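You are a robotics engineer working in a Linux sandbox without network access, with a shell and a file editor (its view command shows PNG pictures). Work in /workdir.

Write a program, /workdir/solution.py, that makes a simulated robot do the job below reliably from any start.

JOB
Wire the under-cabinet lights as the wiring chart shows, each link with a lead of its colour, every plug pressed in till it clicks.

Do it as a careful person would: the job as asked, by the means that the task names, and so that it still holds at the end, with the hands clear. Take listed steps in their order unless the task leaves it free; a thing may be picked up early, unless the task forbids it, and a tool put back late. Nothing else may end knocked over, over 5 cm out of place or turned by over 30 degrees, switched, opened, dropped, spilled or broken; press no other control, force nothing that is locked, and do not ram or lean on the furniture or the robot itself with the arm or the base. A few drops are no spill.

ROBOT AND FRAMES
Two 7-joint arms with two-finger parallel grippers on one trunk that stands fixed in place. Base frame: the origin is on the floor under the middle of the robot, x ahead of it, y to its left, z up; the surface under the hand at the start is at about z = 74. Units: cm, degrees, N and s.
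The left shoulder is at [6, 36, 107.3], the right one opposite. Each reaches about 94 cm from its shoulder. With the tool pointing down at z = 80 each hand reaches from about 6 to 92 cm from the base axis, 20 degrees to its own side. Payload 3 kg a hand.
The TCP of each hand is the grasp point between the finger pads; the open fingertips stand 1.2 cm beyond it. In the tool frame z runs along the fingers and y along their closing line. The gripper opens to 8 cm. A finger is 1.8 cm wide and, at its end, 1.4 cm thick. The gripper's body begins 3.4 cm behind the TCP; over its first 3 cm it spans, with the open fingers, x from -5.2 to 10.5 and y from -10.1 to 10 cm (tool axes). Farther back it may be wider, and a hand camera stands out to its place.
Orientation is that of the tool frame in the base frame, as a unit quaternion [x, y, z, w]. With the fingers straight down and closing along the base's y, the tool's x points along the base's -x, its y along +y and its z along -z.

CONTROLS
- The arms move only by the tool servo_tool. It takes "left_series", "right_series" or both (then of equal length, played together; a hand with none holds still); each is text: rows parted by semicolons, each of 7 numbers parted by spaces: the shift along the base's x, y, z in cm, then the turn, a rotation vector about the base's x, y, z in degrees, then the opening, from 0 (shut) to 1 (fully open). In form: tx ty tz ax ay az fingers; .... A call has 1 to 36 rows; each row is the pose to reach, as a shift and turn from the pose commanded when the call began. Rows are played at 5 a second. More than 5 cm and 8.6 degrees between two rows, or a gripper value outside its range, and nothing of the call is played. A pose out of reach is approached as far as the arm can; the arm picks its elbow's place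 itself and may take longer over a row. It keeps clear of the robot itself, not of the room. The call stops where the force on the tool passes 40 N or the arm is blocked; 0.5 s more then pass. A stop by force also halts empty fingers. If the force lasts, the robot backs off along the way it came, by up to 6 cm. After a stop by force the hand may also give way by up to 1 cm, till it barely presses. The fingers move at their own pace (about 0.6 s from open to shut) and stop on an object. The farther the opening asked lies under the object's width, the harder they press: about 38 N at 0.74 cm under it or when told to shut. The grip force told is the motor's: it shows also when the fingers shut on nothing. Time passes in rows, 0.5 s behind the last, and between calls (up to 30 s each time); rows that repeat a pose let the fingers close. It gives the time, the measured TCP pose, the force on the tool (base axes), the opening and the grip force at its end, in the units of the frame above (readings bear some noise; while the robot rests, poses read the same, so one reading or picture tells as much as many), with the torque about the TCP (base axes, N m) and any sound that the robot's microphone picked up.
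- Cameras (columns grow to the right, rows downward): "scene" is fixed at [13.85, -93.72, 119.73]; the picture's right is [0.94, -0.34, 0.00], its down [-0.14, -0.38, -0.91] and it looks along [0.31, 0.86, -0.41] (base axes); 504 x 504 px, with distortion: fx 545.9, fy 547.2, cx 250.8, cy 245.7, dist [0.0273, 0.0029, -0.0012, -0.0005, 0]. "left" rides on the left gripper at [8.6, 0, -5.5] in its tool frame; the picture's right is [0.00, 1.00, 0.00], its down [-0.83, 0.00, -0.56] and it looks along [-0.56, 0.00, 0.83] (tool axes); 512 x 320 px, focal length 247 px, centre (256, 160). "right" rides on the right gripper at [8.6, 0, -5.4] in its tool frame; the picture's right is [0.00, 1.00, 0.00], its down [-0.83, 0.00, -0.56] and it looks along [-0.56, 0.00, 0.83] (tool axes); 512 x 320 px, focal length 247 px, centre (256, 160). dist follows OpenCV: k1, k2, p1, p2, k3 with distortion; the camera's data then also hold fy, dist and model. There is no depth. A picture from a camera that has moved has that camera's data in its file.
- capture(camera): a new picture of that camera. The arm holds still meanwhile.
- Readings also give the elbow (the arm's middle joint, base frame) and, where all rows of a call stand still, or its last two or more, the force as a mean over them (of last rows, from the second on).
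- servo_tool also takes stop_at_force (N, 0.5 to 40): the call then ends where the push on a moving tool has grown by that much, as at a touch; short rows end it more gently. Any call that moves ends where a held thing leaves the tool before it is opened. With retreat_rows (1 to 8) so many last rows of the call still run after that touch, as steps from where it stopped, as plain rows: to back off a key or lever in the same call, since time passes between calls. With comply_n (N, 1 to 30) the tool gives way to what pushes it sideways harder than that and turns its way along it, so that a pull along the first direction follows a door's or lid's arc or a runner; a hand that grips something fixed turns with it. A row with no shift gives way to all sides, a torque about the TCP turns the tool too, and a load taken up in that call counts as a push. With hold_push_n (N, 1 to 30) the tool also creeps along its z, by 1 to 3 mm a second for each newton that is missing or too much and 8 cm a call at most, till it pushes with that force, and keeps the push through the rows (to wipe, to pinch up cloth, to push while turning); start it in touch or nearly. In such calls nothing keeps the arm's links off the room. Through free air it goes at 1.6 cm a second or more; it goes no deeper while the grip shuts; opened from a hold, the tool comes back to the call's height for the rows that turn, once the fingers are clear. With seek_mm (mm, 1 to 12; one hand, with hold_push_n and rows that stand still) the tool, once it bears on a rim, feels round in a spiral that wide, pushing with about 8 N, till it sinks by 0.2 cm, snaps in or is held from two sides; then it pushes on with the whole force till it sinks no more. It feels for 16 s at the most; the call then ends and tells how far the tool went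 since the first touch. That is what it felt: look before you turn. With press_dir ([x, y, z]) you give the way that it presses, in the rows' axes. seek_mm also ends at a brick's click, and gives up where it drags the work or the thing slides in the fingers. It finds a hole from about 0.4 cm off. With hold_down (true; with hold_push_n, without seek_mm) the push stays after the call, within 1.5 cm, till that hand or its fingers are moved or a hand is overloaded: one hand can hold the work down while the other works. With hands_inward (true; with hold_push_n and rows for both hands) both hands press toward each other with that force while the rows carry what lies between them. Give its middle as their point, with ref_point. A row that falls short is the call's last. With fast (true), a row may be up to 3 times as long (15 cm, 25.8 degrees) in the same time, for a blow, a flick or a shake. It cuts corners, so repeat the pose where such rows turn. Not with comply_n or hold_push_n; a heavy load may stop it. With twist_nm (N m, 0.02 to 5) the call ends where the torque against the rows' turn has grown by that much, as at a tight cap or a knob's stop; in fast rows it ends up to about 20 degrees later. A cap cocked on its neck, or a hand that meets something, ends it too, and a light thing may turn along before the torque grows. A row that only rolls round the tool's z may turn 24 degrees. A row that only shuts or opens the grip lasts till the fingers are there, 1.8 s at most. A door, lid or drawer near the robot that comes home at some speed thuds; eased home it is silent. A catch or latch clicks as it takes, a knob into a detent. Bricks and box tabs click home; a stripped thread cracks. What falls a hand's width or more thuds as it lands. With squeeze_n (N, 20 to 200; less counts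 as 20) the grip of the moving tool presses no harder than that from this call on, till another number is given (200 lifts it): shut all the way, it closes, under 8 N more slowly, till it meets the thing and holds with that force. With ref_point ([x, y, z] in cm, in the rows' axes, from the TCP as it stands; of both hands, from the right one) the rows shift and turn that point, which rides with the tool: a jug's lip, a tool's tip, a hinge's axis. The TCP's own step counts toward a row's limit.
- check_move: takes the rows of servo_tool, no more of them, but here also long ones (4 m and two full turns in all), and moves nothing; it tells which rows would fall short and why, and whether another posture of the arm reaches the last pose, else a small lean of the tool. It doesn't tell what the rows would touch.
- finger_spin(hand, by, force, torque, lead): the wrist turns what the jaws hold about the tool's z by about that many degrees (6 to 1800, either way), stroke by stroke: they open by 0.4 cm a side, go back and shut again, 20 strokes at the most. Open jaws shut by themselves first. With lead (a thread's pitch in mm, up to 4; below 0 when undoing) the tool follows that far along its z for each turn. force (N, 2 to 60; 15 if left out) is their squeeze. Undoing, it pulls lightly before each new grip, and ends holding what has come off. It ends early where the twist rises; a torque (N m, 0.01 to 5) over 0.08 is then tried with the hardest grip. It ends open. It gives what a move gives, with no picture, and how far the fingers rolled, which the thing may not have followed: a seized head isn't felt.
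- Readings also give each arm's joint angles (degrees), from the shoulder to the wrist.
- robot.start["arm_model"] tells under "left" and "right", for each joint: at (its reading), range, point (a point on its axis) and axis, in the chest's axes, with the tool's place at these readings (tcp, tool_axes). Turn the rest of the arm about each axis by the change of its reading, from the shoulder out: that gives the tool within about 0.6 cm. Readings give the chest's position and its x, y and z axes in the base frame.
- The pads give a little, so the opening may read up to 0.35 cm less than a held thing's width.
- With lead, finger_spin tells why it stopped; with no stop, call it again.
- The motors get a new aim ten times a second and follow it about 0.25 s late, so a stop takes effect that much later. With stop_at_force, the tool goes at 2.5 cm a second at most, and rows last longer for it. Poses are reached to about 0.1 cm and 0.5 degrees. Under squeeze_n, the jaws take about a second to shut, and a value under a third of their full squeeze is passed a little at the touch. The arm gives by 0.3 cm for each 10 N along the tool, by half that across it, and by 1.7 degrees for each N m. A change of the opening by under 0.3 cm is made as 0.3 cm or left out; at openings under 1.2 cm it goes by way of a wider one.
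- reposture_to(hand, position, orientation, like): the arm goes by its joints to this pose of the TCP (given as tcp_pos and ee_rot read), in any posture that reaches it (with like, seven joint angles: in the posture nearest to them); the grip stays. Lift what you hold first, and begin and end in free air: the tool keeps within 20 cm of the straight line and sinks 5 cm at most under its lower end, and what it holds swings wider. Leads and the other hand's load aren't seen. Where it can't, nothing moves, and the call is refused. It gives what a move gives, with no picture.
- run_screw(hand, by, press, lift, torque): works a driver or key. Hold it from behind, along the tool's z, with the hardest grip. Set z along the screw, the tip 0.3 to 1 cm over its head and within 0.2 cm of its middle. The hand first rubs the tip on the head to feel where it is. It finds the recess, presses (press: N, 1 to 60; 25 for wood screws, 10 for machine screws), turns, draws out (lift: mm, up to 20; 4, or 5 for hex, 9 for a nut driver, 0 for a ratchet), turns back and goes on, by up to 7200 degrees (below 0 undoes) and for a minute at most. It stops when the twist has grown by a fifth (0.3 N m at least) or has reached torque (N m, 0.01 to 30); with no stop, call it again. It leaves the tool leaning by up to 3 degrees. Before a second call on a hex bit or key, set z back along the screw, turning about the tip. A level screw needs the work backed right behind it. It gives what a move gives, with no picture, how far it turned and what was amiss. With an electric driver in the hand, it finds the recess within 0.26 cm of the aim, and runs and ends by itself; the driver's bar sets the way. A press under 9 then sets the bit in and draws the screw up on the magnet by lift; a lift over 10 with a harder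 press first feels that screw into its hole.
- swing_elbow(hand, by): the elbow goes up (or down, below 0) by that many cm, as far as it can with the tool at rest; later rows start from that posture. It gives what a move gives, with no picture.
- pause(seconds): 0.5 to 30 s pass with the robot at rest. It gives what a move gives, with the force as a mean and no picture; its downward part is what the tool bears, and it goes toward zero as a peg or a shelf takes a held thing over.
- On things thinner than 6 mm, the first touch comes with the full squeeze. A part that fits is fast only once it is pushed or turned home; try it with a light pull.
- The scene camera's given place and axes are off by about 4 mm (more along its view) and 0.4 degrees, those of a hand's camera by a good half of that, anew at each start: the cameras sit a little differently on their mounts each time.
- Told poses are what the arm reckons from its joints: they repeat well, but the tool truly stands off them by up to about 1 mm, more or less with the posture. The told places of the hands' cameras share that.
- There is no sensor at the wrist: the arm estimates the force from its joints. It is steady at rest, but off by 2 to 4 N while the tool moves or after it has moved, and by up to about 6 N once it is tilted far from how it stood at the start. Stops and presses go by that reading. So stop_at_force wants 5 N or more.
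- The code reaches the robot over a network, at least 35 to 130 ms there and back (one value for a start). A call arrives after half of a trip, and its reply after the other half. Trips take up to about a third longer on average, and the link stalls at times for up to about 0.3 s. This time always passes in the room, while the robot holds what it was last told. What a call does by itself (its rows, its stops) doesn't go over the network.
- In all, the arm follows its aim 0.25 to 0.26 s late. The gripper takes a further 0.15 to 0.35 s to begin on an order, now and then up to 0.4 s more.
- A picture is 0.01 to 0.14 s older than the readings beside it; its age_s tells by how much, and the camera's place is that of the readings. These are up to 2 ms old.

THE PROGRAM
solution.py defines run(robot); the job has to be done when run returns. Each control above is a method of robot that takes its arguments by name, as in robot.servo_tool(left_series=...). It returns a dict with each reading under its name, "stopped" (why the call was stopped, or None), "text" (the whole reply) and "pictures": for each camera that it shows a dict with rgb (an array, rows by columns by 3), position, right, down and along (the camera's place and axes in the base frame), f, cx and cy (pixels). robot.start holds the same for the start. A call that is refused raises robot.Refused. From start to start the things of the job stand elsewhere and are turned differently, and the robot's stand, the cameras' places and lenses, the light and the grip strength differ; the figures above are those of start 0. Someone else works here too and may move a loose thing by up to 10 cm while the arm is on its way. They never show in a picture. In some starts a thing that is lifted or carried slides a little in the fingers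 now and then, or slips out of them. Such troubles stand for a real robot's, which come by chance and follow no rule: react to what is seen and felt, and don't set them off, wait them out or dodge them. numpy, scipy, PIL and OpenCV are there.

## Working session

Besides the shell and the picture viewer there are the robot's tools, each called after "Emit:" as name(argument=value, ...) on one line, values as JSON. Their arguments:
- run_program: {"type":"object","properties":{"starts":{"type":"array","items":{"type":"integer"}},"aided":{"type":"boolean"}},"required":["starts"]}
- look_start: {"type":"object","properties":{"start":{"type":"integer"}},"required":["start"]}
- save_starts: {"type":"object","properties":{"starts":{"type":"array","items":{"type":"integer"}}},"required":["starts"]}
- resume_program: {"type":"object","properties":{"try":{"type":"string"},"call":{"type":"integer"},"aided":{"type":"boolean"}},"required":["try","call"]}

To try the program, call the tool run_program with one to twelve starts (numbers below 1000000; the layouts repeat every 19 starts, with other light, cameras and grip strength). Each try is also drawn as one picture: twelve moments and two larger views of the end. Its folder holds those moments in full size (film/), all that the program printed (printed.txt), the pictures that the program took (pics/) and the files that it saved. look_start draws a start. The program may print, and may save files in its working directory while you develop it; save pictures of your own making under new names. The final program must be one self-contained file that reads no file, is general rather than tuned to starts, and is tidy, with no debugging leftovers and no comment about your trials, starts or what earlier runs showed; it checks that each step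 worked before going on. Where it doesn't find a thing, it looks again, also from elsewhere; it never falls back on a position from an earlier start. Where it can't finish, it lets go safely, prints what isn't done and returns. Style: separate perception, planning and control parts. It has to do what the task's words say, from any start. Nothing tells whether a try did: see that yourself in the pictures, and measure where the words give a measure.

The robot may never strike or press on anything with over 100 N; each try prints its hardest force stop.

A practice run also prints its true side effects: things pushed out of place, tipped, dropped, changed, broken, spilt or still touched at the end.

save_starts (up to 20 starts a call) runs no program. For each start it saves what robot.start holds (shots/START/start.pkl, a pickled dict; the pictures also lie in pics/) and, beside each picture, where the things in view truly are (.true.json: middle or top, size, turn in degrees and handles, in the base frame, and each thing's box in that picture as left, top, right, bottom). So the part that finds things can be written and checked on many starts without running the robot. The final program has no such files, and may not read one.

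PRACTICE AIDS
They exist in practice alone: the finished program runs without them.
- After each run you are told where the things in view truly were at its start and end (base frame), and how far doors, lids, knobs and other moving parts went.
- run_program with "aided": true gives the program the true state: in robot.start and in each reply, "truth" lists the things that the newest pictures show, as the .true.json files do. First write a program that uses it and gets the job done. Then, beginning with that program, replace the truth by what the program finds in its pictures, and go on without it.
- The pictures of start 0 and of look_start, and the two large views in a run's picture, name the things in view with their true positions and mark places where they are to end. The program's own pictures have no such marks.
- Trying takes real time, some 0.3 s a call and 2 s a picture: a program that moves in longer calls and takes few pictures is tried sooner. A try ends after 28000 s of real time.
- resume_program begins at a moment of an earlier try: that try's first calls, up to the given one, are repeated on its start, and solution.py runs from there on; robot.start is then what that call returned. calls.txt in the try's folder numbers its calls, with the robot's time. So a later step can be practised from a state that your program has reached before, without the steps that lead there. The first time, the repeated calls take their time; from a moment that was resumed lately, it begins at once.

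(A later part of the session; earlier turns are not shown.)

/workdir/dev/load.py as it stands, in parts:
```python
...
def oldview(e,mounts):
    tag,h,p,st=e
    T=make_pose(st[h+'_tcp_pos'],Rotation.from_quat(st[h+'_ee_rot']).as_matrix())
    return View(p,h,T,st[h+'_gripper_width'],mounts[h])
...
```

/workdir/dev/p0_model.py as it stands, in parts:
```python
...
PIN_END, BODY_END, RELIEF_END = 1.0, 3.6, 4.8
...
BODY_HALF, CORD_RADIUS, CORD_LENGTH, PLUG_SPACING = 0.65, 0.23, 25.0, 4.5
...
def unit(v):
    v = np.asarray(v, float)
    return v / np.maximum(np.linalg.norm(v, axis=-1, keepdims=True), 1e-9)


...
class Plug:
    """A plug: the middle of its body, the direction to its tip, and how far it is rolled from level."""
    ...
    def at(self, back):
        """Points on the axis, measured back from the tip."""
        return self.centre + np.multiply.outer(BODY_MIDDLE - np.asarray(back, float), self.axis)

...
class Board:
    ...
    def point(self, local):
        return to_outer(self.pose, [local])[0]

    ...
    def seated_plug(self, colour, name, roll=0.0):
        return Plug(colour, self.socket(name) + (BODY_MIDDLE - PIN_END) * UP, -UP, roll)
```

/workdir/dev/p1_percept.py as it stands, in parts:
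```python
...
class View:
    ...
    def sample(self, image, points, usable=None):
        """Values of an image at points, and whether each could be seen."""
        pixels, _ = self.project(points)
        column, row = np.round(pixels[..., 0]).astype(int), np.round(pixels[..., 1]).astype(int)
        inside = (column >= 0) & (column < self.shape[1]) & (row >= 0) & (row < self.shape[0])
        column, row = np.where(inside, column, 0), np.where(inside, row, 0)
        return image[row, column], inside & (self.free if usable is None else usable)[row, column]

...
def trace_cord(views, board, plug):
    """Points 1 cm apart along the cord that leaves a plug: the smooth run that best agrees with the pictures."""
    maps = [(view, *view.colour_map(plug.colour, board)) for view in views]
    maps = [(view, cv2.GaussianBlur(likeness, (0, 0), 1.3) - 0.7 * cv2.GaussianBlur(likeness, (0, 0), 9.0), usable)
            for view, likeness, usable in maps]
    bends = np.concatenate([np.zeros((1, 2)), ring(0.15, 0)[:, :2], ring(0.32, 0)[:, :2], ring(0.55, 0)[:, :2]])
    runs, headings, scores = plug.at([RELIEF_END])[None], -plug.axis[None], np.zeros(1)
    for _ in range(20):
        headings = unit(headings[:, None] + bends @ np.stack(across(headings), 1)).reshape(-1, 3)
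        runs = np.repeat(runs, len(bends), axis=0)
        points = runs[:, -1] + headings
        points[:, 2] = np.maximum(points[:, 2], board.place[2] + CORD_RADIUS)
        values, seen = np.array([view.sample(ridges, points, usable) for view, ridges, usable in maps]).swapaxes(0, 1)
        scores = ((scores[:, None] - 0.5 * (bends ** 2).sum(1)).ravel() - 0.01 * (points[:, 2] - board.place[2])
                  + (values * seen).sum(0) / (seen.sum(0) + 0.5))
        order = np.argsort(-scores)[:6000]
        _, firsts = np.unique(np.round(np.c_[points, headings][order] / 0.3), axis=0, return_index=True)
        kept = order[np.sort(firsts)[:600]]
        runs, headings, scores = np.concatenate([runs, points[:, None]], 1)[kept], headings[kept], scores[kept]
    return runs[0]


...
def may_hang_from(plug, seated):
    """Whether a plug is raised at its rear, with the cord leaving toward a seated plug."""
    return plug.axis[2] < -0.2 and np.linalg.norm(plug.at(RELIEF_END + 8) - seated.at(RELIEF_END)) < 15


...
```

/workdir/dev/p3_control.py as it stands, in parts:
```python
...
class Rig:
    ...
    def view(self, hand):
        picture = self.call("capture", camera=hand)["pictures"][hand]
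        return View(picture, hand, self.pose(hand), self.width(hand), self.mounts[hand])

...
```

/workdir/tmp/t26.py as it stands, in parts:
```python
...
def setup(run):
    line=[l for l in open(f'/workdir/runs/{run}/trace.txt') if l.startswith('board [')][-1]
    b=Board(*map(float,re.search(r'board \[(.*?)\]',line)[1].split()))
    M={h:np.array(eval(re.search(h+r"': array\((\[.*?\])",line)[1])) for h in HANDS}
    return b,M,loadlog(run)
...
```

```bash
cd /workdir && cat dev/p4_job.py
```

```text
# ======================================================================================================
# The job
# ======================================================================================================

def note(*words):
    pass


class Wiring:
    """Finds the board and the leads, and plugs one lead after the other in."""

    PASSES_PER_LINK, ROUNDS = 11, 3

    def __init__(self, robot):
        self.rig = Rig(robot)
        self.planner = Planner(self.rig.arms)
        self.board = None
        self.loose = []             # plugs last seen lying on the table
        self.survey_due = False     # whether they may have been moved since
        self.seated = {}            # socket -> plug
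        self.parked = set()
        self.pops = 0               # how many plugs were heard to come out when the sockets were last looked at

    # ------------------------------------------------------------------------------------ getting about

    def obstacles(self, without=(), cords=()):
        def kept(plug):
            return all(plug.gap(other) > 1.2 for other in without)

        pairs = [(self.seated[a], self.seated[b]) for _, a, b in LINKS if {a, b} <= set(self.seated)]
        loose = list(filter(kept, self.loose))
        return Obstacles(self.board, filter(kept, self.seated.values()), loose,
                         [cord_between(*pair) for pair in pairs + pair_up(loose)] + list(cords))

    def rise(self, hand):
        """Up to where the arm may swing freely."""
        pose = self.rig.pose(hand)
        if pose[2, 3] < GATE_Z - 3:
            self.rig.follow(hand, [at_height(pose, max(pose[2, 3], LOOSE_CARRY_Z)), gate_over(pose)])
        if self.rig.pose(hand)[2, 3] < LOOSE_CARRY_Z - 1:
            raise Setback(f"the {hand} hand cannot rise")

    def park(self, hand):
        if hand not in self.parked:
            self.rise(hand)
            place = make_pose([32.0, 62.0 * SIDE[hand], GATE_Z + 6], turn("z", 45 * SIDE[hand]) @ DOWN)
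            self.rig.reposture(hand, place, [-45.0, -25.0, 0.0, 140.0, 0.0, 60.0, 0.0])
            self.parked.add(hand)

    def enter(self, entry, path, obstacles):
        """Bring a hand to its gate, with the other one out of the way. Tells whether it can follow a path from there."""
        rig, hand = self.rig, entry.hand
        self.park(HANDS[1 - HANDS.index(hand)])
        self.rise(hand)
        self.parked.discard(hand)
        try:
            rig.reposture(hand, entry.gate, entry.joints, halvings=1)
        except Setback:
            return False
        rig.opening[hand] = FULL_WIDTH
        return self.planner.can_follow(hand, rig.joints(hand), [entry.gate, *path], obstacles) and rig.in_reach(hand, path)

    def look(self, poses, hands=HANDS):
        """Pictures from those of the viewpoints that are in reach."""
        obstacles, views = self.obstacles(), []
        for entry in self.planner.tours(sorted(hands, key=self.parked.__contains__), poses, obstacles):
            if self.enter(entry, poses, obstacles):
                for pose in poses:
                    self.rig.go(entry.hand, [pose])
                    views.append(self.rig.view(entry.hand))
                return views
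        half = len(poses) // 2
        return self.look(poses[:half], hands) + self.look(poses[half:], hands) if half else []

    # ------------------------------------------------------------------------------------ finding things

    def locate_board(self):
        """Find the board, fit it to its sockets with both hands' cameras, and note the leads before it."""
        overviews = []
        for attempt, y in enumerate((0.0, -20.0, 20.0, -8.0, 8.0)):
            self.park("left")
            self.rise("right")
            self.parked.discard("right")
            self.rig.reposture("right", make_pose([42.0, y, GATE_Z], turn("y", -10) @ DOWN), [35, 10, 0, 125, 0, 60, 35])
            overviews.append(self.rig.view("right"))
            self.board = find_board(overviews)
            if self.board:
                self.planner.variety = 0.5 * attempt
                views = [view for hand in HANDS[::-1] for view in
                         self.look(self.socket_viewpoints(SIDE[hand]) + self.table_viewpoints(SIDE[hand]), [hand])]
                self.board = refine_board(self.board, views, self.rig.mounts)
            if self.board:
                return self.note_loose(views)
        raise Setback("the board and its sockets are not to be seen")

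    def socket_viewpoints(self, side):
        middle, end = (4.0, 15.0) if side > 0 else (-14.0, -27.0)
        at, nearer = self.board.point, self.planner.chance(1)[0]
        return [viewpoint(at((7, middle, 4)), -35 * side, 60 + 5 * nearer, 22 - nearer),
                viewpoint(at((8, middle + 4 * side, 4)), 0, 80, 23 - nearer),
                viewpoint(at((7, end, 4)), 35 * side, 62 + 5 * nearer, 21 - nearer)]

    def table_viewpoints(self, side):
        shift = self.planner.chance(2) * [3, -4]
        return [viewpoint(self.board.point((-14 + shift[0], (y + shift[1]) * side, 0)), 0, elevation, 34)
                for y, elevation in ((33, 82), (11, 70))]

    def board_viewpoints(self, side):
        return [viewpoint(self.board.point((5, y * side, 5)), azimuth * side, elevation, 27)
                for y, azimuth, elevation in ((27, 25, 42), (20, -25, 50), (3, 20, 38))]

    def note_loose(self, views, around=None):
        """Note the plugs that lie on the worktop, or on the part of it around a place."""
        low, high = to_outer(self.board.pose, standing_box(WORKTOP))
        if around is not None:
            low, high = np.maximum(low, around - 11), np.minimum(high, around + 11)
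        if (high - low)[:2].min() > 2:
            found = [plug for colour in COLOURS for plug in find_plugs(views, self.board, colour, low, high, True)]
            self.loose = distinct([plug for plug in found if plug.score > 0.68]
                                  + [plug for plug in self.loose if box_distance(plug.centre, low, high) > 0])
        note("loose", [(p.colour, p.centre[:2].round(1).tolist(), round(float(p.score), 2)) for p in self.loose])

    def survey(self):
        views = [view for side in (-1, 1) for view in self.look(self.table_viewpoints(side))]
        self.note_loose(views)
        self.survey_due = False
        return views

    def free_plugs(self, views, colour, low, high):
        """The plugs of a colour within a box, in any pose, that are not in a socket."""
        def free(plug):
            return all(np.linalg.norm((plug.centre - other.centre) / [1.3, 1.3, 4.0]) > 1 for other in self.seated.values())

        low = np.r_[low[:2], self.board.place[2] + 0.4]
        plugs = [plug for plug in find_plugs(views, self.board, colour, low, high, False) if plug.score > 0.62 and free(plug)]
        plugs = distinct([refine_plug(views, self.board, plug, False) for plug in plugs[:8]])
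        note("free", [(to_inner(self.board.pose, [p.centre])[0].round(1).tolist(), p.axis.round(2).tolist(), round(p.roll), round(p.score, 2)) for p in plugs if p.score > 0.5])
        return [plug for plug in plugs if plug.score > 0.68 and free(plug)]

    def look_around(self, colour, target, lift):
        """The free plugs of a colour around a place, and the pictures that show them."""
        bearing, views = self.planner.variety * self.planner.random.uniform(-10, 10), []
        for angles in (((-50, 52), (0, 45), (50, 52), (0, 80)), ((-75, 68), (0, 92), (75, 68), (0, 110))):
            if len(views) < 3:
                views += self.look([viewpoint(target, azimuth + bearing, elevation, 18 + elevation / 10 + lift)
                                    for azimuth, elevation in angles])
        if len(views) < 2:
            return [], views
        self.note_loose(views, target)
        return self.free_plugs(views, colour, target - [14, 16, 0], target + [14, 16, 8]), views

    def leads_unplugged(self, colour):
        return sum(link[0] == colour and not self.taken(link) for link in LINKS)

    def find_tethered(self, colour, socket):
        """The free plug of the lead whose other plug sits in this socket, or None, and pictures that show it."""
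        seated = self.seated[socket]
        for offset, lift in (((-6.0, 0.0, -2.5), 0.0), ((2.0, 0.0, 0.0), 4.0)):
            plugs, views = self.look_around(colour, self.board.point(np.add(SOCKETS[socket], offset)), lift)
            plugs = [plug for plug in plugs if may_hang_from(plug, seated)
                     or plug.gap(seated) < CORD_LENGTH and not self.leads_unplugged(colour)]
            if plugs:
                return max(plugs, key=lambda plug: plug.score - 0.3 * plug.axis[2]), views
        return None, []

    def find_stray(self, colour, views, known):
        """Up to two plugs of a lead that does not lie as leads at rest do, and pictures that show them."""
        def stray(plugs):
            return [plug for plug in plugs if all(plug.gap(other) > 1.2 for other in known)]

        views = views + [view for side in (-1, 1) for view in self.look(self.board_viewpoints(side))]
        low, high = to_outer(self.board.pose, [(WORKTOP[0], WORKTOP[2], 0), (CHART_FOOT + 3, WORKTOP[3], 10)])
        lying = [plug for plug in self.loose if plug.colour == colour]
        for guess in distinct(stray(self.free_plugs(views, colour, low, high) + lying))[:4]:
            plugs, views = self.look_around(colour, guess.centre, 4.0 * (guess.centre[0] > self.board.place[0]))
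            if stray(plugs):
                return sorted(stray(plugs), key=guess.gap)[:2], views
        return [], []

    def find_loose(self, colour, socket):
        """Plugs of an unplugged lead of this colour, and pictures that show them. A stray lead comes first."""
        random = self.planner.random.random
        views = self.survey() if self.survey_due else []
        leads = [lead for lead in pair_up(self.loose) if lead[0].colour == colour]
        doubted = views and self.planner.variety * random() > 0.8
        if not leads or doubted or views and len(leads) < self.leads_unplugged(colour) and random() < 0.7:
            plugs, views = self.find_stray(colour, views, [] if doubted else sum(leads, ()))
            if plugs:
                return plugs, views
        if not leads:
            raise Setback(f"no loose {colour} lead is to be seen")
        distances = [np.linalg.norm((lead[0].centre + lead[1].centre) / 2 - self.board.socket(socket)) for lead in leads]
        return leads[np.argmin(distances + 10 * self.planner.chance(len(leads)))], []

    def inspect(self):
        """Look at the sockets, and forget the plugs that are not in them."""
        views = [view for side in (-1, 1) for view in self.look(self.board_viewpoints(side))]
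        self.pops = self.rig.sounds.count("pop")
        self.seated = {socket: plug for socket, plug in self.seated.items() if not is_missing(views, self.board, plug)}
        note("inspect", len(views), list(self.seated))

    # ------------------------------------------------------------------------------------ handling a plug

    def approach(self, transfers):
        """Bring a hand over its plug, in the best way that the arm can follow. Gives that way, or None."""
        obstacles = self.obstacles()
        for transfer in cheapest_first(transfers)[:8]:
            if self.enter(transfer.entry, [transfer.hover, transfer.frame @ transfer.grip, *transfer.carry], obstacles):
                note("transfer", transfer.entry.hand, round(transfer.entry.cost, 2), "slant", round(np.degrees(np.arctan2(-transfer.grip[0, 2], transfer.grip[2, 2]))), "offset", transfer.grip[0, 3], "droll", round(float(np.degrees(np.arccos(np.clip(transfer.frame[:3, 1] @ transfer.plug.frame()[:3, 1], -1, 1))))), "grasp z", transfer.hover[:3, 2].round(2), "end z", transfer.carry[-1][:3, 2].round(2), len(transfers))
                self.rig.go(transfer.entry.hand, [transfer.hover])
                return transfer
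        return None

    def aim(self, transfer, views):
        """The plug's frame after a last look from the hand that is to take it."""
        plug, newest = transfer.plug, self.rig.view(transfer.entry.hand)
        seen = refine_plug(views + [newest], self.board, plug, plug.lying)
        score, seen_from = plug_scores([newest], self.board, seen.colour, seen.centre, seen.axis)
        note("hover", seen.centre - plug.centre, seen.axis - plug.axis, round(seen.score, 2), round(float(score), 2), round(float(seen_from), 2))
        note_truth(seen)
        if score < 0.45 and (seen_from > 0.6 or not views):
            raise Setback("the plug is no longer where it was")
        closing = unit(transfer.frame[:3, 1] - seen.axis * (transfer.frame[:3, 1] @ seen.axis))
        return make_pose(seen.at(0), np.c_[np.cross(closing, seen.axis), closing, seen.axis])

    def grasp(self, transfer, frame):
        """Take the plug. Gives the way from there to over its goal."""
        rig, hand, tool = self.rig, transfer.entry.hand, frame @ transfer.grip
        rig.opening[hand] = APPROACH_WIDTH
        rig.go(hand, [backed_off(frame, tool, distance) for distance in (6.0, 3.0)], step=2.0)
        rig.follow(hand, [tool], step=0.5, stop_at_force=8)
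        if pose_gap(rig.pose(hand), tool)[0] > 0.6:
            raise Setback("something is in the fingers' way")
        rig.set_fingers(hand, 0.0)
        if not rig.holds_plug(hand):
            raise Setback("the fingers missed the plug")
        self.loose = [plug for plug in self.loose if plug.gap(transfer.plug) > 1.2]
        return [rig.pose(hand), shifted(rig.pose(hand), 2.0 * UP), *transfer.carry[1:]]

    def carry(self, hand, way):
        self.rig.go(hand, way[1:], step=2.5)
        if not self.rig.holds_plug(hand):
            raise Setback("the plug slipped out of the fingers")

    def press_home(self, hand, grip):
        """Feel for the socket under the held plug and press the plug in till it clicks."""
        rig, snaps, obstacles = self.rig, self.rig.sounds.count("snap"), self.obstacles()
        over = rig.pose(hand)
        outward = (over @ np.linalg.inv(grip))[:3, 0]
        down = dict(press_dir=[0, 0, -1])

        def clicked():
            if not rig.holds_plug(hand):
                raise Setback("the plug slipped out of the fingers")
            return rig.sounds.count("snap") > snaps

        for offset in (0.0, 0.7, -0.7):
            if offset:
                rig.go(hand, [at_height(rig.pose(hand), over[2, 3]), shifted(over, offset * outward)], step=1.0)
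            felt = rig.stay(hand, 3, hold_push_n=25, seek_mm=6, **down) or ""
            note("seek", offset, (rig.pose(hand)[:3, 3] - over[:3, 3]).round(2), "radial", round((rig.pose(hand)[:3, 3] - over[:3, 3]) @ outward, 2), "w", rig.width(hand), rig.sounds.count("snap") > snaps)
            if clicked():
                return
            if "sank" in felt:
                # A plug that sits askew in the fingers jams; rocking about its tip sets it upright.
                tilt, toward = 0.0, np.copysign(1.0, (rig.pose(hand)[:3, 3] - over[:3, 3]) @ outward)
                for angle in toward * np.array([5, 10, 15, -5, -10, -15, 0]):
                    pose = rocked(rig.pose(hand), grip, angle - tilt)
                    if self.planner.can_follow(hand, rig.joints(hand), [rig.pose(hand), pose], obstacles):
                        rig.follow(hand, [pose, pose, pose], angle=2.0, hold_push_n=25 if angle else 30, **down)
                        tilt = angle
                        note("rock", angle, rig.sounds.count("snap") > snaps)
                        if clicked():
                            return
        raise Setback("the plug does not go home")

    def put_back(self, hand, way):
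        """Carry a held plug back along the way that it came."""
        way = subdivide(way, 2.0, 6.0)
        distance, angle = pose_gap(self.rig.pose(hand), np.array(way))
        back = way[np.argmin(distance + angle / 10)::-1]
        if len(back) < 3 or not self.rig.follow(hand, back[:-2], step=2.5):
            self.rig.follow(hand, back[-2:], step=0.5, stop_at_force=8)

    def let_go(self, hand, grip):
        rig = self.rig
        rig.set_fingers(hand, max(RELEASE_WIDTH, rig.width(hand) + 0.6))
        pose = rig.pose(hand)
        frame = pose @ np.linalg.inv(grip)
        rig.follow(hand, [backed_off(frame, pose, 2.0), backed_off(frame, pose, 6.0)], step=1.5, stop_at_force=12)
        self.rise(hand)

    def plug_in(self, transfer, views, socket):
        """Take a plug to a socket and press it in. If that fails, the plug is put back and the hand is clear."""
        hand, frame, way = transfer.entry.hand, self.aim(transfer, views), []
        try:
            way = self.grasp(transfer, frame)
            self.carry(hand, way)
            dev_view(self.rig, hand)
            self.press_home(hand, transfer.grip)
            self.seated[socket] = self.board.seated_plug(transfer.plug.colour, socket, transfer.roll)
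        except Setback:
            if way and self.rig.holds_plug(hand):
                self.put_back(hand, way)
            raise
        finally:
            self.let_go(hand, transfer.grip)

    def lay_out(self, transfer, frame):
        """Take a plug and lay its lead out before the board."""
        rig, hand = self.rig, transfer.entry.hand
        note("LAY OUT")
        self.survey_due = True
        try:
            self.carry(hand, self.grasp(transfer, frame))
            rig.follow(hand, [shifted(rig.pose(hand), -(OVER_SOCKET + PIN_END) * UP)], step=0.7, stop_at_force=8)
        finally:
            self.let_go(hand, transfer.grip)

    # ------------------------------------------------------------------------------------ the links

    def taken(self, link):
        return [socket for socket in link[1:] if socket in self.seated]

    def open_links(self):
        return [link for link in LINKS if len(self.taken(link)) < 2]

    def begin_lead(self, colour, socket):
        """Bring a plug of an unplugged lead into a socket, or else lay that lead out where this can be done."""
        plugs, views = self.find_loose(colour, socket)
        plugs = [plug.facing(other.centre) for plug, other in zip(plugs, plugs[::-1])]
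        at_goal = self.obstacles(plugs)
        transfer = self.approach([transfer for plug in plugs if plug.lying and len(plugs) == 2 for transfer in
                                  self.planner.transfers(plug, socket, self.obstacles([plug]), at_goal, False)])
        if transfer:
            self.plug_in(transfer, views, socket)
        else:
            transfer = self.approach([transfer for plug in plugs for transfer in
                                      self.planner.relocations(plug, self.obstacles([plug]), at_goal)])
            if not transfer:
                raise Setback("no way is found to take the lead")
            self.lay_out(transfer, self.aim(transfer, views))
        self.loose = [plug for plug in self.loose if all(plug.gap(taken) > 1.2 for taken in plugs)]

    def finish_lead(self, colour, taken, empty):
        """Bring the free plug of a half-done link into its socket. Tells whether that plug could be got at."""
        plug, views = self.find_tethered(colour, taken)
        if not plug:
            return False
        note_truth(plug)
        at_plug = self.obstacles([plug], [tether(self.seated[taken], plug)])
        transfer = self.approach(self.planner.transfers(plug, empty, at_plug, self.obstacles([plug]), True))
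        if transfer:
            self.plug_in(transfer, views, empty)
        return bool(transfer)

    def undo_lead(self, socket):
        """Pull the only seated plug of a lead and lay the lead out, so that its link can be begun anew."""
        plug, pops = self.seated[socket], self.rig.sounds.count("pop")
        beside = Plug(plug.colour, plug.centre + 7 * plug.frame()[:3, 1] - 4 * UP, plug.axis)
        at_plug = self.obstacles([plug], [cord_between(plug, beside)[3:]])
        transfer = self.approach(self.planner.relocations(plug, at_plug, self.obstacles([plug])))
        if not transfer:
            raise Setback("no way is found to take the lead")
        try:
            self.lay_out(transfer, transfer.frame)
        finally:
            if self.rig.sounds.count("pop") > pops:
                del self.seated[socket]
                self.pops += 1

    def advance(self, link, failures):
        """Do the next step of a link. Of each colour only one lead may be half in, or their plugs could be mixed up."""
        colour, taken = link[0], self.taken(link)
        note("=====", link, failures)
        rivals = [socket for other in self.open_links() if other != link and other[0] == colour
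                  for socket in self.taken(other)]
        if rivals:
            self.undo_lead(rivals[0])
        elif not taken:
            self.begin_lead(colour, link[1])
        elif failures % 4 == 3 or not self.finish_lead(colour, taken[0], link[2] if taken[0] == link[1] else link[1]):
            self.undo_lead(taken[0])

    def wire(self, link):
        """Work on a link till it is done or the passes are used up. Each failure varies the next plan more."""
        failures, in_a_row = 0, 0
        for _ in range(self.PASSES_PER_LINK):
            if link not in self.open_links():
                return
            self.planner.variety, before = min(0.4 * failures, 2.0), len(self.seated)
            try:
                self.advance(link, in_a_row)
            except Setback as setback:
                self.survey_due = True
                note("SETBACK", setback)
                dev_scene(self.rig)
            in_a_row = 0 if len(self.seated) > before else in_a_row + 1
            failures += in_a_row > 0
            if self.rig.sounds.count("pop") > self.pops:
                self.inspect()

    def work(self):
        try:
            self.locate_board()
            for _ in range(self.ROUNDS):
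                for link in self.open_links():
                    self.wire(link)
                self.inspect()
                if not self.open_links():
                    break
        except Setback as setback:
            print(setback)
        for hand in HANDS:
            try:
                self.park(hand)
            except Setback as setback:
                print(setback)
        for colour, first, second in self.open_links():
            print(f"Not done: the {colour} link between {first} and {second}.")


def run(robot):
    Wiring(robot).work()
```

```bash
cd /workdir && cat dev/rec.py dev/hook.py; echo ------; cat tmp/t16.py; echo ------; cat tmp/t21.py; echo -----; cat tmp/t26.py; echo -----; cat tmp/e1.py; echo ----; cat dev/load.py dev/st.py; ls runs shots | head -80
```

```text
# ---- development recorder (never part of the final program)
import pickle as _pk, time as _tm
class Rec:
    def __init__(s,robot):
        s._r=robot; s.start=robot.start; s.Refused=robot.Refused; s.log=[]; s.f=open('trace.txt','w'); s.t0=_tm.time(); s.truth=robot.start.get('truth'); s.n=0; s.st={k:v for k,v in robot.start.items() if k not in('pictures','text','arm_model')}
    def note(s,*a): print(*a,file=s.f,flush=True)
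    def __getattr__(s,name):
        fn=getattr(s._r,name)
        def call(**kw):
            short={k:(('%d rows'%(v.count(';')+1)) if k.endswith('_series') else (np.round(v,1).tolist() if isinstance(v,list) else v)) for k,v in kw.items()}
            try: o=fn(**kw)
            except s.Refused as e:
                s.note('  REFUSED',name,short,e); raise
            s.n+=1; s.st.update({k:v for k,v in o.items() if k not in('pictures','text','truth')})
            h=kw.get('hand') or kw.get('camera') or ('left' if 'left_series' in kw else 'right')
            if o.get('truth'): s.truth=o['truth']
            extra=[l for l in o['text'].split('\n') if l.startswith(('heard','the ')) or name=='check_move']
            if name=='check_move': s.note('  %d'%s.n,name,short,o['text'][:300].replace('\n',' | '))
            elif name=='capture': s.note('  %d'%s.n,name,h,'#%d'%len(s.log))
            else: s.note('  %d'%s.n,name,short,'t=%.0f/%.0f'%(o['time_s'],_tm.time()-s.t0),o.get(h+'_tcp_pos'),'w',o.get(h+'_gripper_width'),'F',o.get(h+'_contact_force'),'q',np.round(o.get(h+'_joint angles',[0])).astype(int).tolist(),'STOP '+o['stopped'] if o.get('stopped') else '',*extra)
            if name=='capture':
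                p=dict(o['pictures'][kw['camera']]); 
                s.log.append((str(s.n),kw['camera'],p,dict(s.st,truth=o.get('truth'))))
            return o
        return call
    def save(s):
        for e in s.log:
            if not isinstance(e[2]['rgb'],bytes): e[2]['rgb']=cv2.imencode('.png',np.asarray(e[2]['rgb']))[1].tobytes()
        _pk.dump(s.log,open('log.pkl','wb'))
_run=run
def run(robot):
    global note,note_truth,dev_view,dev_scene
    np.set_printoptions(precision=2,suppress=True,linewidth=250)
    rec=Rec(robot); note=rec.note
    def note_truth(p):
        T=[t for t in (rec.truth or []) if 'plug' in t['name']]
        if T:
            t=min(T,key=lambda t:np.linalg.norm(p.at(2.4)-t['centre']))
            note('truth',t['name'],t['centre'],'yaw',t.get('yaw'),'tilt',t.get('tilt'),'| err',p.at(2.4)-t['centre'],'mine az %.0f tilt %.0f'%(np.degrees(np.arctan2(p.axis[1],p.axis[0])),np.degrees(np.arccos(-p.axis[2]))))
    def dev_view(rig,h): rig.view(h)
    def dev_scene(rig): rig.call('capture',camera='scene')
    try: _run(rec)
    except Exception:
        import traceback; note(traceback.format_exc()); print(traceback.format_exc()[-600:])
    finally: rec.save()
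------
exec(open('/workdir/dev/load.py').read())
s=pickle.load(open('shots/0/start.pkl','rb'))
chest=make_pose(s['chest position'],np.array(s['chest axes']).T)
pl=Planner({h:Arm(s['arm_model'][h],chest,SIDE[h]) for h in HANDS})
b=Board(58,0,74,0); seated={}
for col,a,c in LINKS:
    cords=[cord_between(seated[u],seated[v]) for _,u,v in LINKS if u in seated and v in seated]
    seated[a]=b.seated_plug(col,a)
    for sg in (1,-1):
        f=Plug(col,b.socket(a)+[-5.3,5.3*sg,0],unit([-.57,-.49*sg,-.67]),45); f.centre[2]=75.6
        t=time.time(); T=pl.transfers(f,c,Obstacles(b,seated.values(),[],cords+[tether(seated[a],f)]),Obstacles(b,seated.values(),[],cords),True); x=T[0]
        print(c,'side',sg,len(T),'%.1fs'%(time.time()-t),may_hang_from(f,seated[a]),x.entry.hand,'%.2f'%x.entry.cost,'slant %.0f'%np.degrees(np.arctan2(-x.grip[0, 2], x.grip[2, 2])),x.grip[0,3],'grasp z',x.hover[:3,2],'end z',x.carry[-1][:3,2])
    seated[c]=b.seated_plug(col,c)
------
exec(open('/workdir/dev/load.py').read())
b=Board(60,0,74,0); seated={'hub 2':b.seated_plug('white','hub 2')}
def mk(sock,side,beta,r=7.5,tilt=51,daz=-6,roll=47):
    az=np.radians(beta+daz); be=np.radians(beta); t=np.radians(tilt)
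    c=b.socket(sock)+[-r*np.sin(be),side*r*np.cos(be),0]; c[2]=74+0.1+2.3*np.cos(t)
    return Plug('white',c,np.array([-np.cos(az)*np.sin(t),-side*np.sin(az)*np.sin(t),-np.cos(t)]),roll if side<0 else 90-roll)
ob=Obstacles(b,seated.values())
for sock,side in (('hub 2',-1),('hub 2',1)):
  for beta in (20,30,40,50,60,70,80,90):
    f=mk(sock,side,beta); out=[]
    for sl in (28,34,38):
      for W in (2.9,2.2):
        rolls=np.arange(0,360,7.5); best=[]
        frames=f.frame()@make_pose(np.zeros(3),turn('z',rolls)); tools=frames@grip_pose(sl+0*rolls,.55)
        way=np.array([backed_off(frames,tools,d) for d in (1.5,3.5,6,9)])
        c=np.minimum(ob.clearance(tools,W),ob.clearance(way,W).min(0)-.3)
        k=c.argmax(); out.append('%d/%.1f: %5.2f@%3d'%(sl,W,c[k],rolls[k]))
    print(side,beta,' | '.join(out))
-----
exec(open('/workdir/dev/load.py').read())
def setup(run):
    line=[l for l in open(f'/workdir/runs/{run}/trace.txt') if l.startswith('board [')][-1]
    b=Board(*map(float,re.search(r'board \[(.*?)\]',line)[1].split()))
    M={h:np.array(eval(re.search(h+r"': array\((\[.*?\])",line)[1])) for h in HANDS}
    return b,M,loadlog(run)
if __name__=='__main__' and len(sys.argv)>1:
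  ims=[]
  for arg in sys.argv[1:]:
    run,last,colour=arg.split(':'); last=int(last)
    b,M,L=setup(run); V=[oldview(e,M) for e in L[last-3:last+1]]
    cap=0
    for l in open(f'runs/{run}/trace.txt'):
        c=re.search(r'capture \w+ #(\d+)',l)
        if c: cap=int(c[1])
        if l.startswith('free') and cap==last: F=eval(l[5:]); break
    P=[Plug(colour,b.point(f[0]),unit(f[1]),f[2]) for f in F if f[3]>.75][:2]
    t=time.time(); C=[trace_cord(V,b,p) for p in P]; print(arg,time.time()-t,[c[::4,2]-74 for c in C])
    for v in V:
        im=np.ascontiguousarray(v.rgb[:,:,::-1]).copy()
        for c,col in zip(C,((0,0,255),(255,0,0))):
            for k,q in enumerate(v.project(c)[0]): cv2.circle(im,tuple(np.round(q).astype(int)),2 if k==12 else 1,col,-1)
        ims.append(cv2.resize(np.ascontiguousarray(im[::-1,::-1]),None,fx=.85,fy=.85,interpolation=cv2.INTER_AREA))
  cv2.imwrite('tmp/v.png',mont(ims,4))
-----
def _run(robot):
    w=restore(robot,'011_start36',[('white','hub 2',0)]); rig=w.rig; pl=w.planner
    free,views=w.find_tethered('white','hub 2')
    A=w.seated['hub 2']; d=free.centre-A.centre
    A=w.seated['hub 2']=w.board.seated_plug('white','hub 2',np.degrees(np.arctan2(d[0],d[1])))
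    note('arch',A.frame()[:3,1],unit(d))
    A=w.seated['hub 2']=refine_plug(views,w.board,A,False).facing(free.centre); note('seen',A.centre,A.axis,A.roll)
    A=w.seated['hub 2']=w.board.seated_plug('white','hub 2',np.degrees(np.arctan2(A.frame()[0,1],A.frame()[1,1])))
    ob=w.obstacles([A],[tether(A,free)]); opts=[]
    for roll,slant,offset,cost in zip(*pl.grasps(A,ob,{34:0.1,42:0,50:0.1,-58:.2})):
        if roll%90==0: opts.append((cost,roll,slant,offset))
    for cost,roll,slant,offset in sorted(opts)[:6]:
        frame=A.frame(roll); grip=grip_pose(slant,offset); hover=backed_off(frame,frame@grip,9.)
        way=np.array([A.frame(roll+k)@grip for k in (0,10,20,30)])
        if ob.clearance(way,1.3).min()<.3: continue
        path=np.array([gate_over(hover),hover,*way])
        for hand in HANDS:
            j,c=pl.arms[hand].postures_for(path[:,None],ob,pl.random,40)
            if c[0]<1e3 and w.enter(Entry(hand,path[0],j[0],0),list(path[1:]),ob): break
        else: continue
        break
    note(hand,roll,slant)
    rig.go(hand,[hover]); w.grasp(Transfer(Entry(hand,0,0,0),A,frame,grip,hover,way,0),frame)
    for T in way[1:]:
        s=rig.follow(hand,[T],angle=2,twist_nm=0.6); rig.stay(hand,3); note(s,rig.readings[hand+'_wrist_torque'],rig.width(hand)); rig.view(hand)
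        if s: break
    w.let_go(hand,grip)
    w.find_tethered('white','hub 2')
----
import sys,glob,pickle,json,numpy as np,cv2,time
np.set_printoptions(precision=2,suppress=True,linewidth=200)
for f in sorted(glob.glob('/workdir/dev/p[0-9]_*.py')): exec(compile(open(f).read(),f,'exec'))
def oldview(e,mounts):
    tag,h,p,st=e
    T=make_pose(st[h+'_tcp_pos'],Rotation.from_quat(st[h+'_ee_rot']).as_matrix())
    return View(p,h,T,st[h+'_gripper_width'],mounts[h])
def mont(ims, cols):
    h=max(i.shape[0] for i in ims); w=max(i.shape[1] for i in ims)
    M=np.zeros(((len(ims)+cols-1)//cols*h,cols*w,3),np.uint8)
    for k,i in enumerate(ims): M[(k//cols)*h:(k//cols)*h+i.shape[0],(k%cols)*w:(k%cols)*w+i.shape[1]]=i
    return M
def draw(v,plugs=(),board=None,txt='',sc=1,base=None):
    im=np.ascontiguousarray((v.rgb if base is None else base)[:,:,::-1]).copy()
    if sc!=1: im=cv2.resize(im,None,fx=sc,fy=sc,interpolation=cv2.INTER_CUBIC)
    P=lambda X: tuple(int(round(c)) for c in (v.project(X)[0]+.5)*sc-.5)
    if board is not None:
        for n in SOCKETS: cv2.circle(im,P(board.socket(n)),1,(0,255,0),-1)
    for p in plugs:
        cv2.line(im,P(p.at(0)),P(p.at(4.8)),(0,200,0),1); cv2.circle(im,P(p.at(0)),2,(255,0,255),-1)
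        cv2.circle(im,P(p.at(1)),1,(0,255,255),-1);cv2.circle(im,P(p.at(3.6)),1,(0,255,255),-1)
    im=np.ascontiguousarray(im[::-1,::-1]); cv2.putText(im,txt,(5,im.shape[0]-8),0,0.5,(0,255,255),1); return im
def loadlog(run):
    L=pickle.load(open(f'/workdir/runs/{run}/log.pkl','rb'))
    for e in L:
        if isinstance(e[2]['rgb'],bytes): e[2]['rgb']=cv2.imdecode(np.frombuffer(e[2]['rgb'],'u1'),1)
    return L
import sys,re,glob,pickle,numpy as np
from scipy.spatial.transform import Rotation
rows=[]
for d in sorted(glob.glob(f'/workdir/runs/{sys.argv[1]}_start*')):
    L=pickle.load(open(d+'/log.pkl','rb')); cur=None; prev=''; teth=False
    for l in open(d+'/trace.txt'):
        if l.startswith('====='): link=l; teth=False
        if l.startswith('free'): teth=True
        m=re.match(r'transfer (\w+) (\S+) slant (\S+) offset (\S+) droll (\S+)',l)
        if m: cur=dict(run=d.split('start')[-1],link=re.findall("'(.*?)'",link),teth=teth,hand=m[1],cost=float(m[2]),slant=int(m[3]),off=float(m[4]),droll=int(m[5]),w=None,tilt=None,res='',n=0,err=''); rows.append(cur)
        if cur is not None:
            c=re.match(r'  (\d+) ',l)
            if c and not cur['n']: cur['n']=int(c[1])
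            if l.startswith('truth') and not cur['err']: cur['err']=re.sub(r'.*yaw (\S+) tilt (\S+) \| err (\[.*\]) mine az (\S+) tilt (\S+)\n',r't\2/\5',l)
            if "stop_at_force': 8" in prev and "4 rows'}" in l and cur['w'] is None: cur['w']=float(re.search(r' w (\S+)',l)[1])
            c=re.search(r'capture (left|right) #(\d+)',l)
            if c and cur['w'] and 1<cur['w'] and cur['tilt'] is None and not cur['res']:
                st=L[int(c[2])][3]; tcp=np.array(st[c[1]+'_tcp_pos'])
                T=[t for t in st['truth'] or [] if 'plug' in t['name'] and np.linalg.norm(t['centre']-tcp)<2.5]
                cur['tilt']=T[0].get('tilt',0) if T else -1
                if T:
                    R=Rotation.from_quat(st[c[1]+'_ee_rot']).as_matrix(); x=np.cross(R[:,1],[0,0,-1.]); e=np.array(T[0]['centre'])-tcp
                    cur['e']='dx %.2f dz %.2f'%(e@x+cur['off'],e[2]+0.7)
            if l.startswith(('seek','rock')): cur['res']+=l[0].upper() if 'True' in l else l[0]
            if l.startswith('SETBACK'): cur['res']+=' '+l[8:40].strip(); cur=None
            elif l.startswith('====='): cur=None
        prev=l
for r in sorted(rows,key=lambda r:(r['teth'],r['slant'])):
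    if len(sys.argv)>2 and not eval(sys.argv[2],r): continue
    print('T' if r['teth'] else 'L',r['run'],r['n'],r['link'][1],r['hand'][0],'%.1f'%r['cost'],'sl',r['slant'],r['off'],'dr',r['droll'],r['err'],'w',r['w'],'tilt',r['tilt'],r.get('e',''),r['res'])
runs:
002_start0
003_start0
004_start0
005_start0
006_start0
007_start0
007_start1
007_start2
007_start3
007_start4
007_start5
007_start6
007_start7
007_start8
007_start9
008_start0
009_start0
010_start19
010_start20
010_start22
010_start23
010_start25
010_start29
011_start30
011_start31
011_start32
011_start33
011_start34
011_start35
011_start36
011_start37
012_start36
013_start36
014_start36

shots:
0
1
10
11
12
13
14
15
16
17
18
2
3
4
5
6
7
8
9
```

```bash
cd /workdir && python - <<'E'
p='dev/p1_percept.py'; s=open(p).read()
old=s[s.index("        points = runs[:, -1] + headings\n"):s.index("        values, seen = np.array([view.sample(ridges")]
new="""        headings[:, 2] = np.maximum(headings[:, 2], board.place[2] + CORD_RADIUS - runs[:, -1, 2])
        headings = unit(headings)
        points = runs[:, -1] + headings
"""
s=s.replace(old,new); open(p,'w').write(s)
E
cat > tmp/t27.py <<'E'
exec(open('/workdir/tmp/t26.py').read().split("if __name__")[0])
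for run in sys.argv[1:]:
    try: b,M,L=setup(run)
    except Exception as e: print(run,'skip',e); continue
    cap=0
    for l in open(f'runs/{run}/trace.txt'):
        c=re.search(r'capture \w+ #(\d+)',l)
        if c: cap=int(c[1])
        if l.startswith('====='): link=re.findall("'(.*?)'",l)
        if l.startswith('free'):
            F=eval(l[5:]); V=[oldview(e,M) for e in L[cap-3:cap+1]]
            A=b.seated_plug(link[0],link[1])
            for f in F:
                if f[3]<.68: continue
                p=Plug(link[0],b.point(f[0]),unit(f[1]),f[2]); c=trace_cord(V,b,p)
                print(run,cap,link[1],f[3],'hang',int(may_hang_from(p,A)),'z',(c[[5,10,15,20],2]-74).round(1),'end gap %.1f'%np.linalg.norm(c[-1]-A.at(RELIEF_END+3)),'min %.1f'%np.linalg.norm(c[10:]-A.at(RELIEF_END+3),axis=1).min())
E
python tmp/t27.py 011_start30 011_start33 011_start32 011_start36 2>&1 | head -90
```

```text
011_start30 16 hub 2 0.99 hang 0 z [0.4 0.4 0.4 0.4] end gap 23.7 min 23.4
011_start30 16 hub 2 0.99 hang 1 z [3.9 1.9 2.1 4.5] end gap 11.3 min 11.3
011_start30 16 hub 2 0.99 hang 0 z [0.4 0.4 0.4 0.4] end gap 20.3 min 20.3
011_start30 16 hub 2 0.74 hang 0 z [5.  0.7 0.6 0.4] end gap 20.9 min 20.8
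011_start30 24 hub 1 0.98 hang 1 z [6.6 7.  5.1 3.3] end gap 18.6 min 9.8
011_start30 24 hub 1 0.74 hang 0 z [ 1.3  6.   9.9 13.5] end gap 5.7 min 2.2
011_start30 32 hub 3 0.94 hang 1 z [6.6 7.  5.4 2.9] end gap 18.9 min 11.9
011_start30 40 dimmer OUT 0.98 hang 1 z [ 6.6 10.6 13.5 11.7] end gap 3.3 min 3.3
011_start30 48 driver OUT 0.97 hang 1 z [7.1 7.9 5.8 3.8] end gap 22.4 min 13.0
011_start30 56 corner IN 0.99 hang 1 z [6.3 9.4 7.7 3.4] end gap 18.9 min 10.9
011_start33 16 hub 2 0.99 hang 1 z [3.7 0.9 0.2 0.7] end gap 20.0 min 14.9
011_start33 16 hub 2 0.99 hang 0 z [0.2 0.7 0.3 0.2] end gap 22.9 min 22.9
011_start33 16 hub 2 0.99 hang 0 z [0.2 0.7 0.8 0.2] end gap 23.6 min 23.6
011_start33 24 hub 1 0.97 hang 1 z [6.7 9.7 8.7 7. ] end gap 20.7 min 11.5
011_start33 32 hub 3 0.96 hang 1 z [ 6.3  3.8 -0.4  3.5] end gap 12.2 min 12.2
011_start33 40 dimmer OUT 0.99 hang 1 z [6.6 9.6 8.2 5.6] end gap 20.3 min 11.5
011_start33 48 driver OUT 0.96 hang 1 z [6.4 4.7 1.9 0.2] end gap 21.5 min 12.3
011_start33 56 corner IN 0.74 hang 1 z [ 6.3  9.9 10.1  6.9] end gap 13.9 min 10.8
011_start32 16 hub 2 0.99 hang 1 z [6.4 5.1 1.3 1.2] end gap 12.8 min 11.5
011_start32 16 hub 2 0.98 hang 0 z [0.4 0.4 0.4 0.4] end gap 21.2 min 21.2
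011_start32 16 hub 2 0.98 hang 0 z [0.5 0.4 0.4 0.4] end gap 19.1 min 19.1
011_start32 16 hub 2 0.83 hang 0 z [3.  0.7 0.4 3.3] end gap 29.9 min 29.9
011_start32 24 hub 1 0.99 hang 1 z [5.9 3.4 0.9 4.7] end gap 11.4 min 11.4
011_start32 39 hub 3 0.87 hang 0 z [0.4 0.4 0.4 0.4] end gap 46.4 min 36.8
011_start32 39 hub 3 0.85 hang 0 z [0.4 0.4 0.4 0.4] end gap 44.0 min 36.2
011_start32 43 hub 3 0.92 hang 0 z [0.4 0.7 0.4 0.4] end gap 34.0 min 34.0
011_start32 43 hub 3 0.86 hang 0 z [0.4 0.4 0.7 0.4] end gap 32.6 min 32.6
011_start32 49 hub 3 0.99 hang 0 z [ 5.6  9.2 12.3 17.1] end gap 10.1 min 7.3
011_start32 59 hub 3 0.84 hang 0 z [1.1 0.4 0.4 0.4] end gap 37.6 min 28.7
011_start32 59 hub 3 0.73 hang 0 z [11.6 15.7 20.  21.5] end gap 17.4 min 17.4
011_start32 63 hub 3 0.83 hang 0 z [0.4 0.4 0.6 1.4] end gap 24.7 min 24.7
011_start32 63 hub 3 0.81 hang 0 z [1.6 0.8 0.4 0.6] end gap 25.4 min 25.4
011_start32 74 hub 3 0.98 hang 0 z [1.  0.4 0.4 0.4] end gap 38.3 min 29.1
011_start32 74 hub 3 0.88 hang 0 z [ 0.7  3.7  7.2 10.5] end gap 22.8 min 19.4
011_start32 74 hub 3 0.69 hang 0 z [0.6 2.4 4.7 8. ] end gap 21.4 min 17.3
011_start32 78 hub 3 0.96 hang 0 z [1.8 1.4 0.5 0.4] end gap 20.2 min 20.2
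011_start32 78 hub 3 0.88 hang 0 z [0.4 0.4 1.5 1.7] end gap 23.0 min 23.0
011_start32 78 hub 3 0.88 hang 1 z [11.6 14.1 18.  21.8] end gap 18.5 min 9.8
011_start32 89 hub 3 0.97 hang 0 z [1.  0.4 0.4 0.4] end gap 38.3 min 29.1
011_start32 89 hub 3 0.88 hang 0 z [ 0.7  3.7  7.2 10. ] end gap 23.8 min 19.3
011_start32 93 hub 3 0.95 hang 0 z [1.7 1.3 0.4 0.4] end gap 19.8 min 19.8
011_start32 93 hub 3 0.94 hang 0 z [0.4 0.6 1.4 1.7] end gap 22.8 min 22.3
011_start32 104 hub 3 0.93 hang 0 z [0.4 1.7 0.6 0.4] end gap 23.2 min 23.2
011_start32 104 hub 3 0.9 hang 0 z [0.8 0.4 0.4 0.4] end gap 24.1 min 21.1
011_start32 108 hub 3 0.99 hang 0 z [0.4 1.8 0.5 0.4] end gap 23.3 min 23.3
011_start32 108 hub 3 0.93 hang 0 z [1.7 1.3 0.4 0.4] end gap 27.1 min 20.1
011_start32 119 hub 3 0.97 hang 0 z [0.5 1.2 4.7 9.1] end gap 16.3 min 16.3
011_start32 119 hub 3 0.97 hang 0 z [2.6 0.5 4.4 7.8] end gap 20.8 min 19.7
011_start32 123 hub 3 0.97 hang 0 z [0.7 1.9 0.6 0.5] end gap 18.5 min 16.5
011_start32 123 hub 3 0.97 hang 0 z [0.4 0.7 2.  0.8] end gap 20.6 min 16.4
011_start32 134 hub 3 0.99 hang 0 z [1.3 0.4 0.4 0.5] end gap 47.8 min 38.2
011_start32 138 hub 3 0.98 hang 0 z [2.1 1.6 2.8 1. ] end gap 25.9 min 25.9
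011_start32 160 hub 3 0.68 hang 0 z [15.9 18.2 21.7 24.8] end gap 26.0 min 16.9
011_start32 171 dimmer OUT 0.99 hang 1 z [7.5 9.8 8.2 6. ] end gap 21.1 min 11.9
011_start32 179 driver OUT 0.75 hang 1 z [ 7.7 10.4  9.3  7.5] end gap 20.6 min 11.5
011_start32 187 corner IN 0.84 hang 1 z [ 6.4  9.8 11.3 10.3] end gap 17.2 min 10.9
011_start36 16 hub 2 0.99 hang 1 z [ 6.8 10.4 13.1 16.6] end gap 16.8 min 10.5
011_start36 16 hub 2 0.81 hang 0 z [3.3 4.2 0.6 0.5] end gap 22.9 min 22.9
011_start36 16 hub 2 0.72 hang 0 z [0.7 0.5 4.3 3.4] end gap 20.9 min 20.9
011_start36 26 hub 2 0.99 hang 1 z [ 5.   9.  12.2 15.6] end gap 15.4 min 10.5
011_start36 26 hub 2 0.84 hang 0 z [2.8 4.5 0.8 0.3] end gap 23.4 min 23.1
011_start36 26 hub 2 0.77 hang 0 z [0.3 0.5 4.3 3. ] end gap 21.0 min 21.0
011_start36 36 hub 2 0.99 hang 0 z [ 2.3  4.4  8.1 11.8] end gap 12.1 min 10.9
011_start36 36 hub 2 0.85 hang 0 z [2.9 4.6 0.8 0.5] end gap 23.0 min 23.0
011_start36 36 hub 2 0.75 hang 0 z [0.6 0.7 4.9 9. ] end gap 20.4 min 20.4
011_start36 40 hub 2 0.99 hang 0 z [ 2.4  4.3  8.1 10.1] end gap 4.3 min 4.3
011_start36 40 hub 2 0.77 hang 0 z [2.7 0.4 0.6 1.6] end gap 18.6 min 18.6
011_start36 50 hub 2 0.99 hang 1 z [5.2 8.3 8.3 5.6] end gap 19.5 min 12.1
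011_start36 50 hub 2 0.82 hang 0 z [2.9 4.3 0.4 0.3] end gap 23.0 min 23.0
011_start36 50 hub 2 0.74 hang 0 z [2.9 4.4 1.1 3.6] end gap 24.4 min 23.1
011_start36 60 hub 2 0.87 hang 0 z [0.4 0.3 0.3 0.3] end gap 48.4 min 40.8
011_start36 60 hub 2 0.86 hang 0 z [ 4.7  8.1 11.3 14.9] end gap 24.7 min 20.6
011_start36 60 hub 2 0.82 hang 0 z [0.4 0.3 0.3 0.3] end gap 52.1 min 44.5
011_start36 60 hub 2 0.81 hang 0 z [ 4.7  8.4 11.6 15. ] end gap 25.8 min 22.0
011_start36 64 hub 2 0.86 hang 0 z [0.3 0.7 4.6 3.1] end gap 21.0 min 21.0
011_start36 64 hub 2 0.85 hang 0 z [2.7 4.4 0.7 0.3] end gap 23.3 min 23.0
011_start36 76 hub 2 0.97 hang 0 z [0.4 0.3 0.3 0.3] end gap 48.7 min 41.0
011_start36 76 hub 2 0.92 hang 0 z [0.3 0.3 0.3 0.3] end gap 53.0 min 45.0
011_start36 76 hub 2 0.9 hang 0 z [ 4.8  8.  11.2 14.7] end gap 24.7 min 20.6
011_start36 76 hub 2 0.85 hang 0 z [ 4.1  7.5 10.9 14.2] end gap 25.4 min 21.9
011_start36 80 hub 2 0.99 hang 0 z [0.3 0.3 0.3 0.3] end gap 41.3 min 41.3
011_start36 80 hub 2 0.97 hang 0 z [0.3 0.3 0.3 0.3] end gap 38.3 min 38.3
011_start36 80 hub 2 0.75 hang 0 z [1.1 2.6 6.4 5.2] end gap 27.0 min 22.7
011_start36 86 hub 2 0.99 hang 1 z [6.9 5.8 2.4 0.3] end gap 15.9 min 10.6
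011_start36 86 hub 2 0.81 hang 0 z [3.  3.5 0.1 0.6] end gap 22.9 min 22.9
011_start36 86 hub 2 0.8 hang 0 z [0.8 0.6 4.5 3.4] end gap 20.9 min 20.9
011_start36 100 hub 1 0.96 hang 0 z [0.6 2.3 5.4 8.5] end gap 21.4 min 21.4
011_start36 100 hub 1 0.94 hang 0 z [0.3 0.9 3.9 7. ] end gap 22.4 min 22.4
011_start36 100 hub 1 0.92 hang 0 z [1.3 0.3 0.3 0.3] end gap 39.8 min 35.7
011_start36 100 hub 1 0.84 hang 0 z [1.5 2.1 3.7 0.8] end gap 19.1 min 18.0
```

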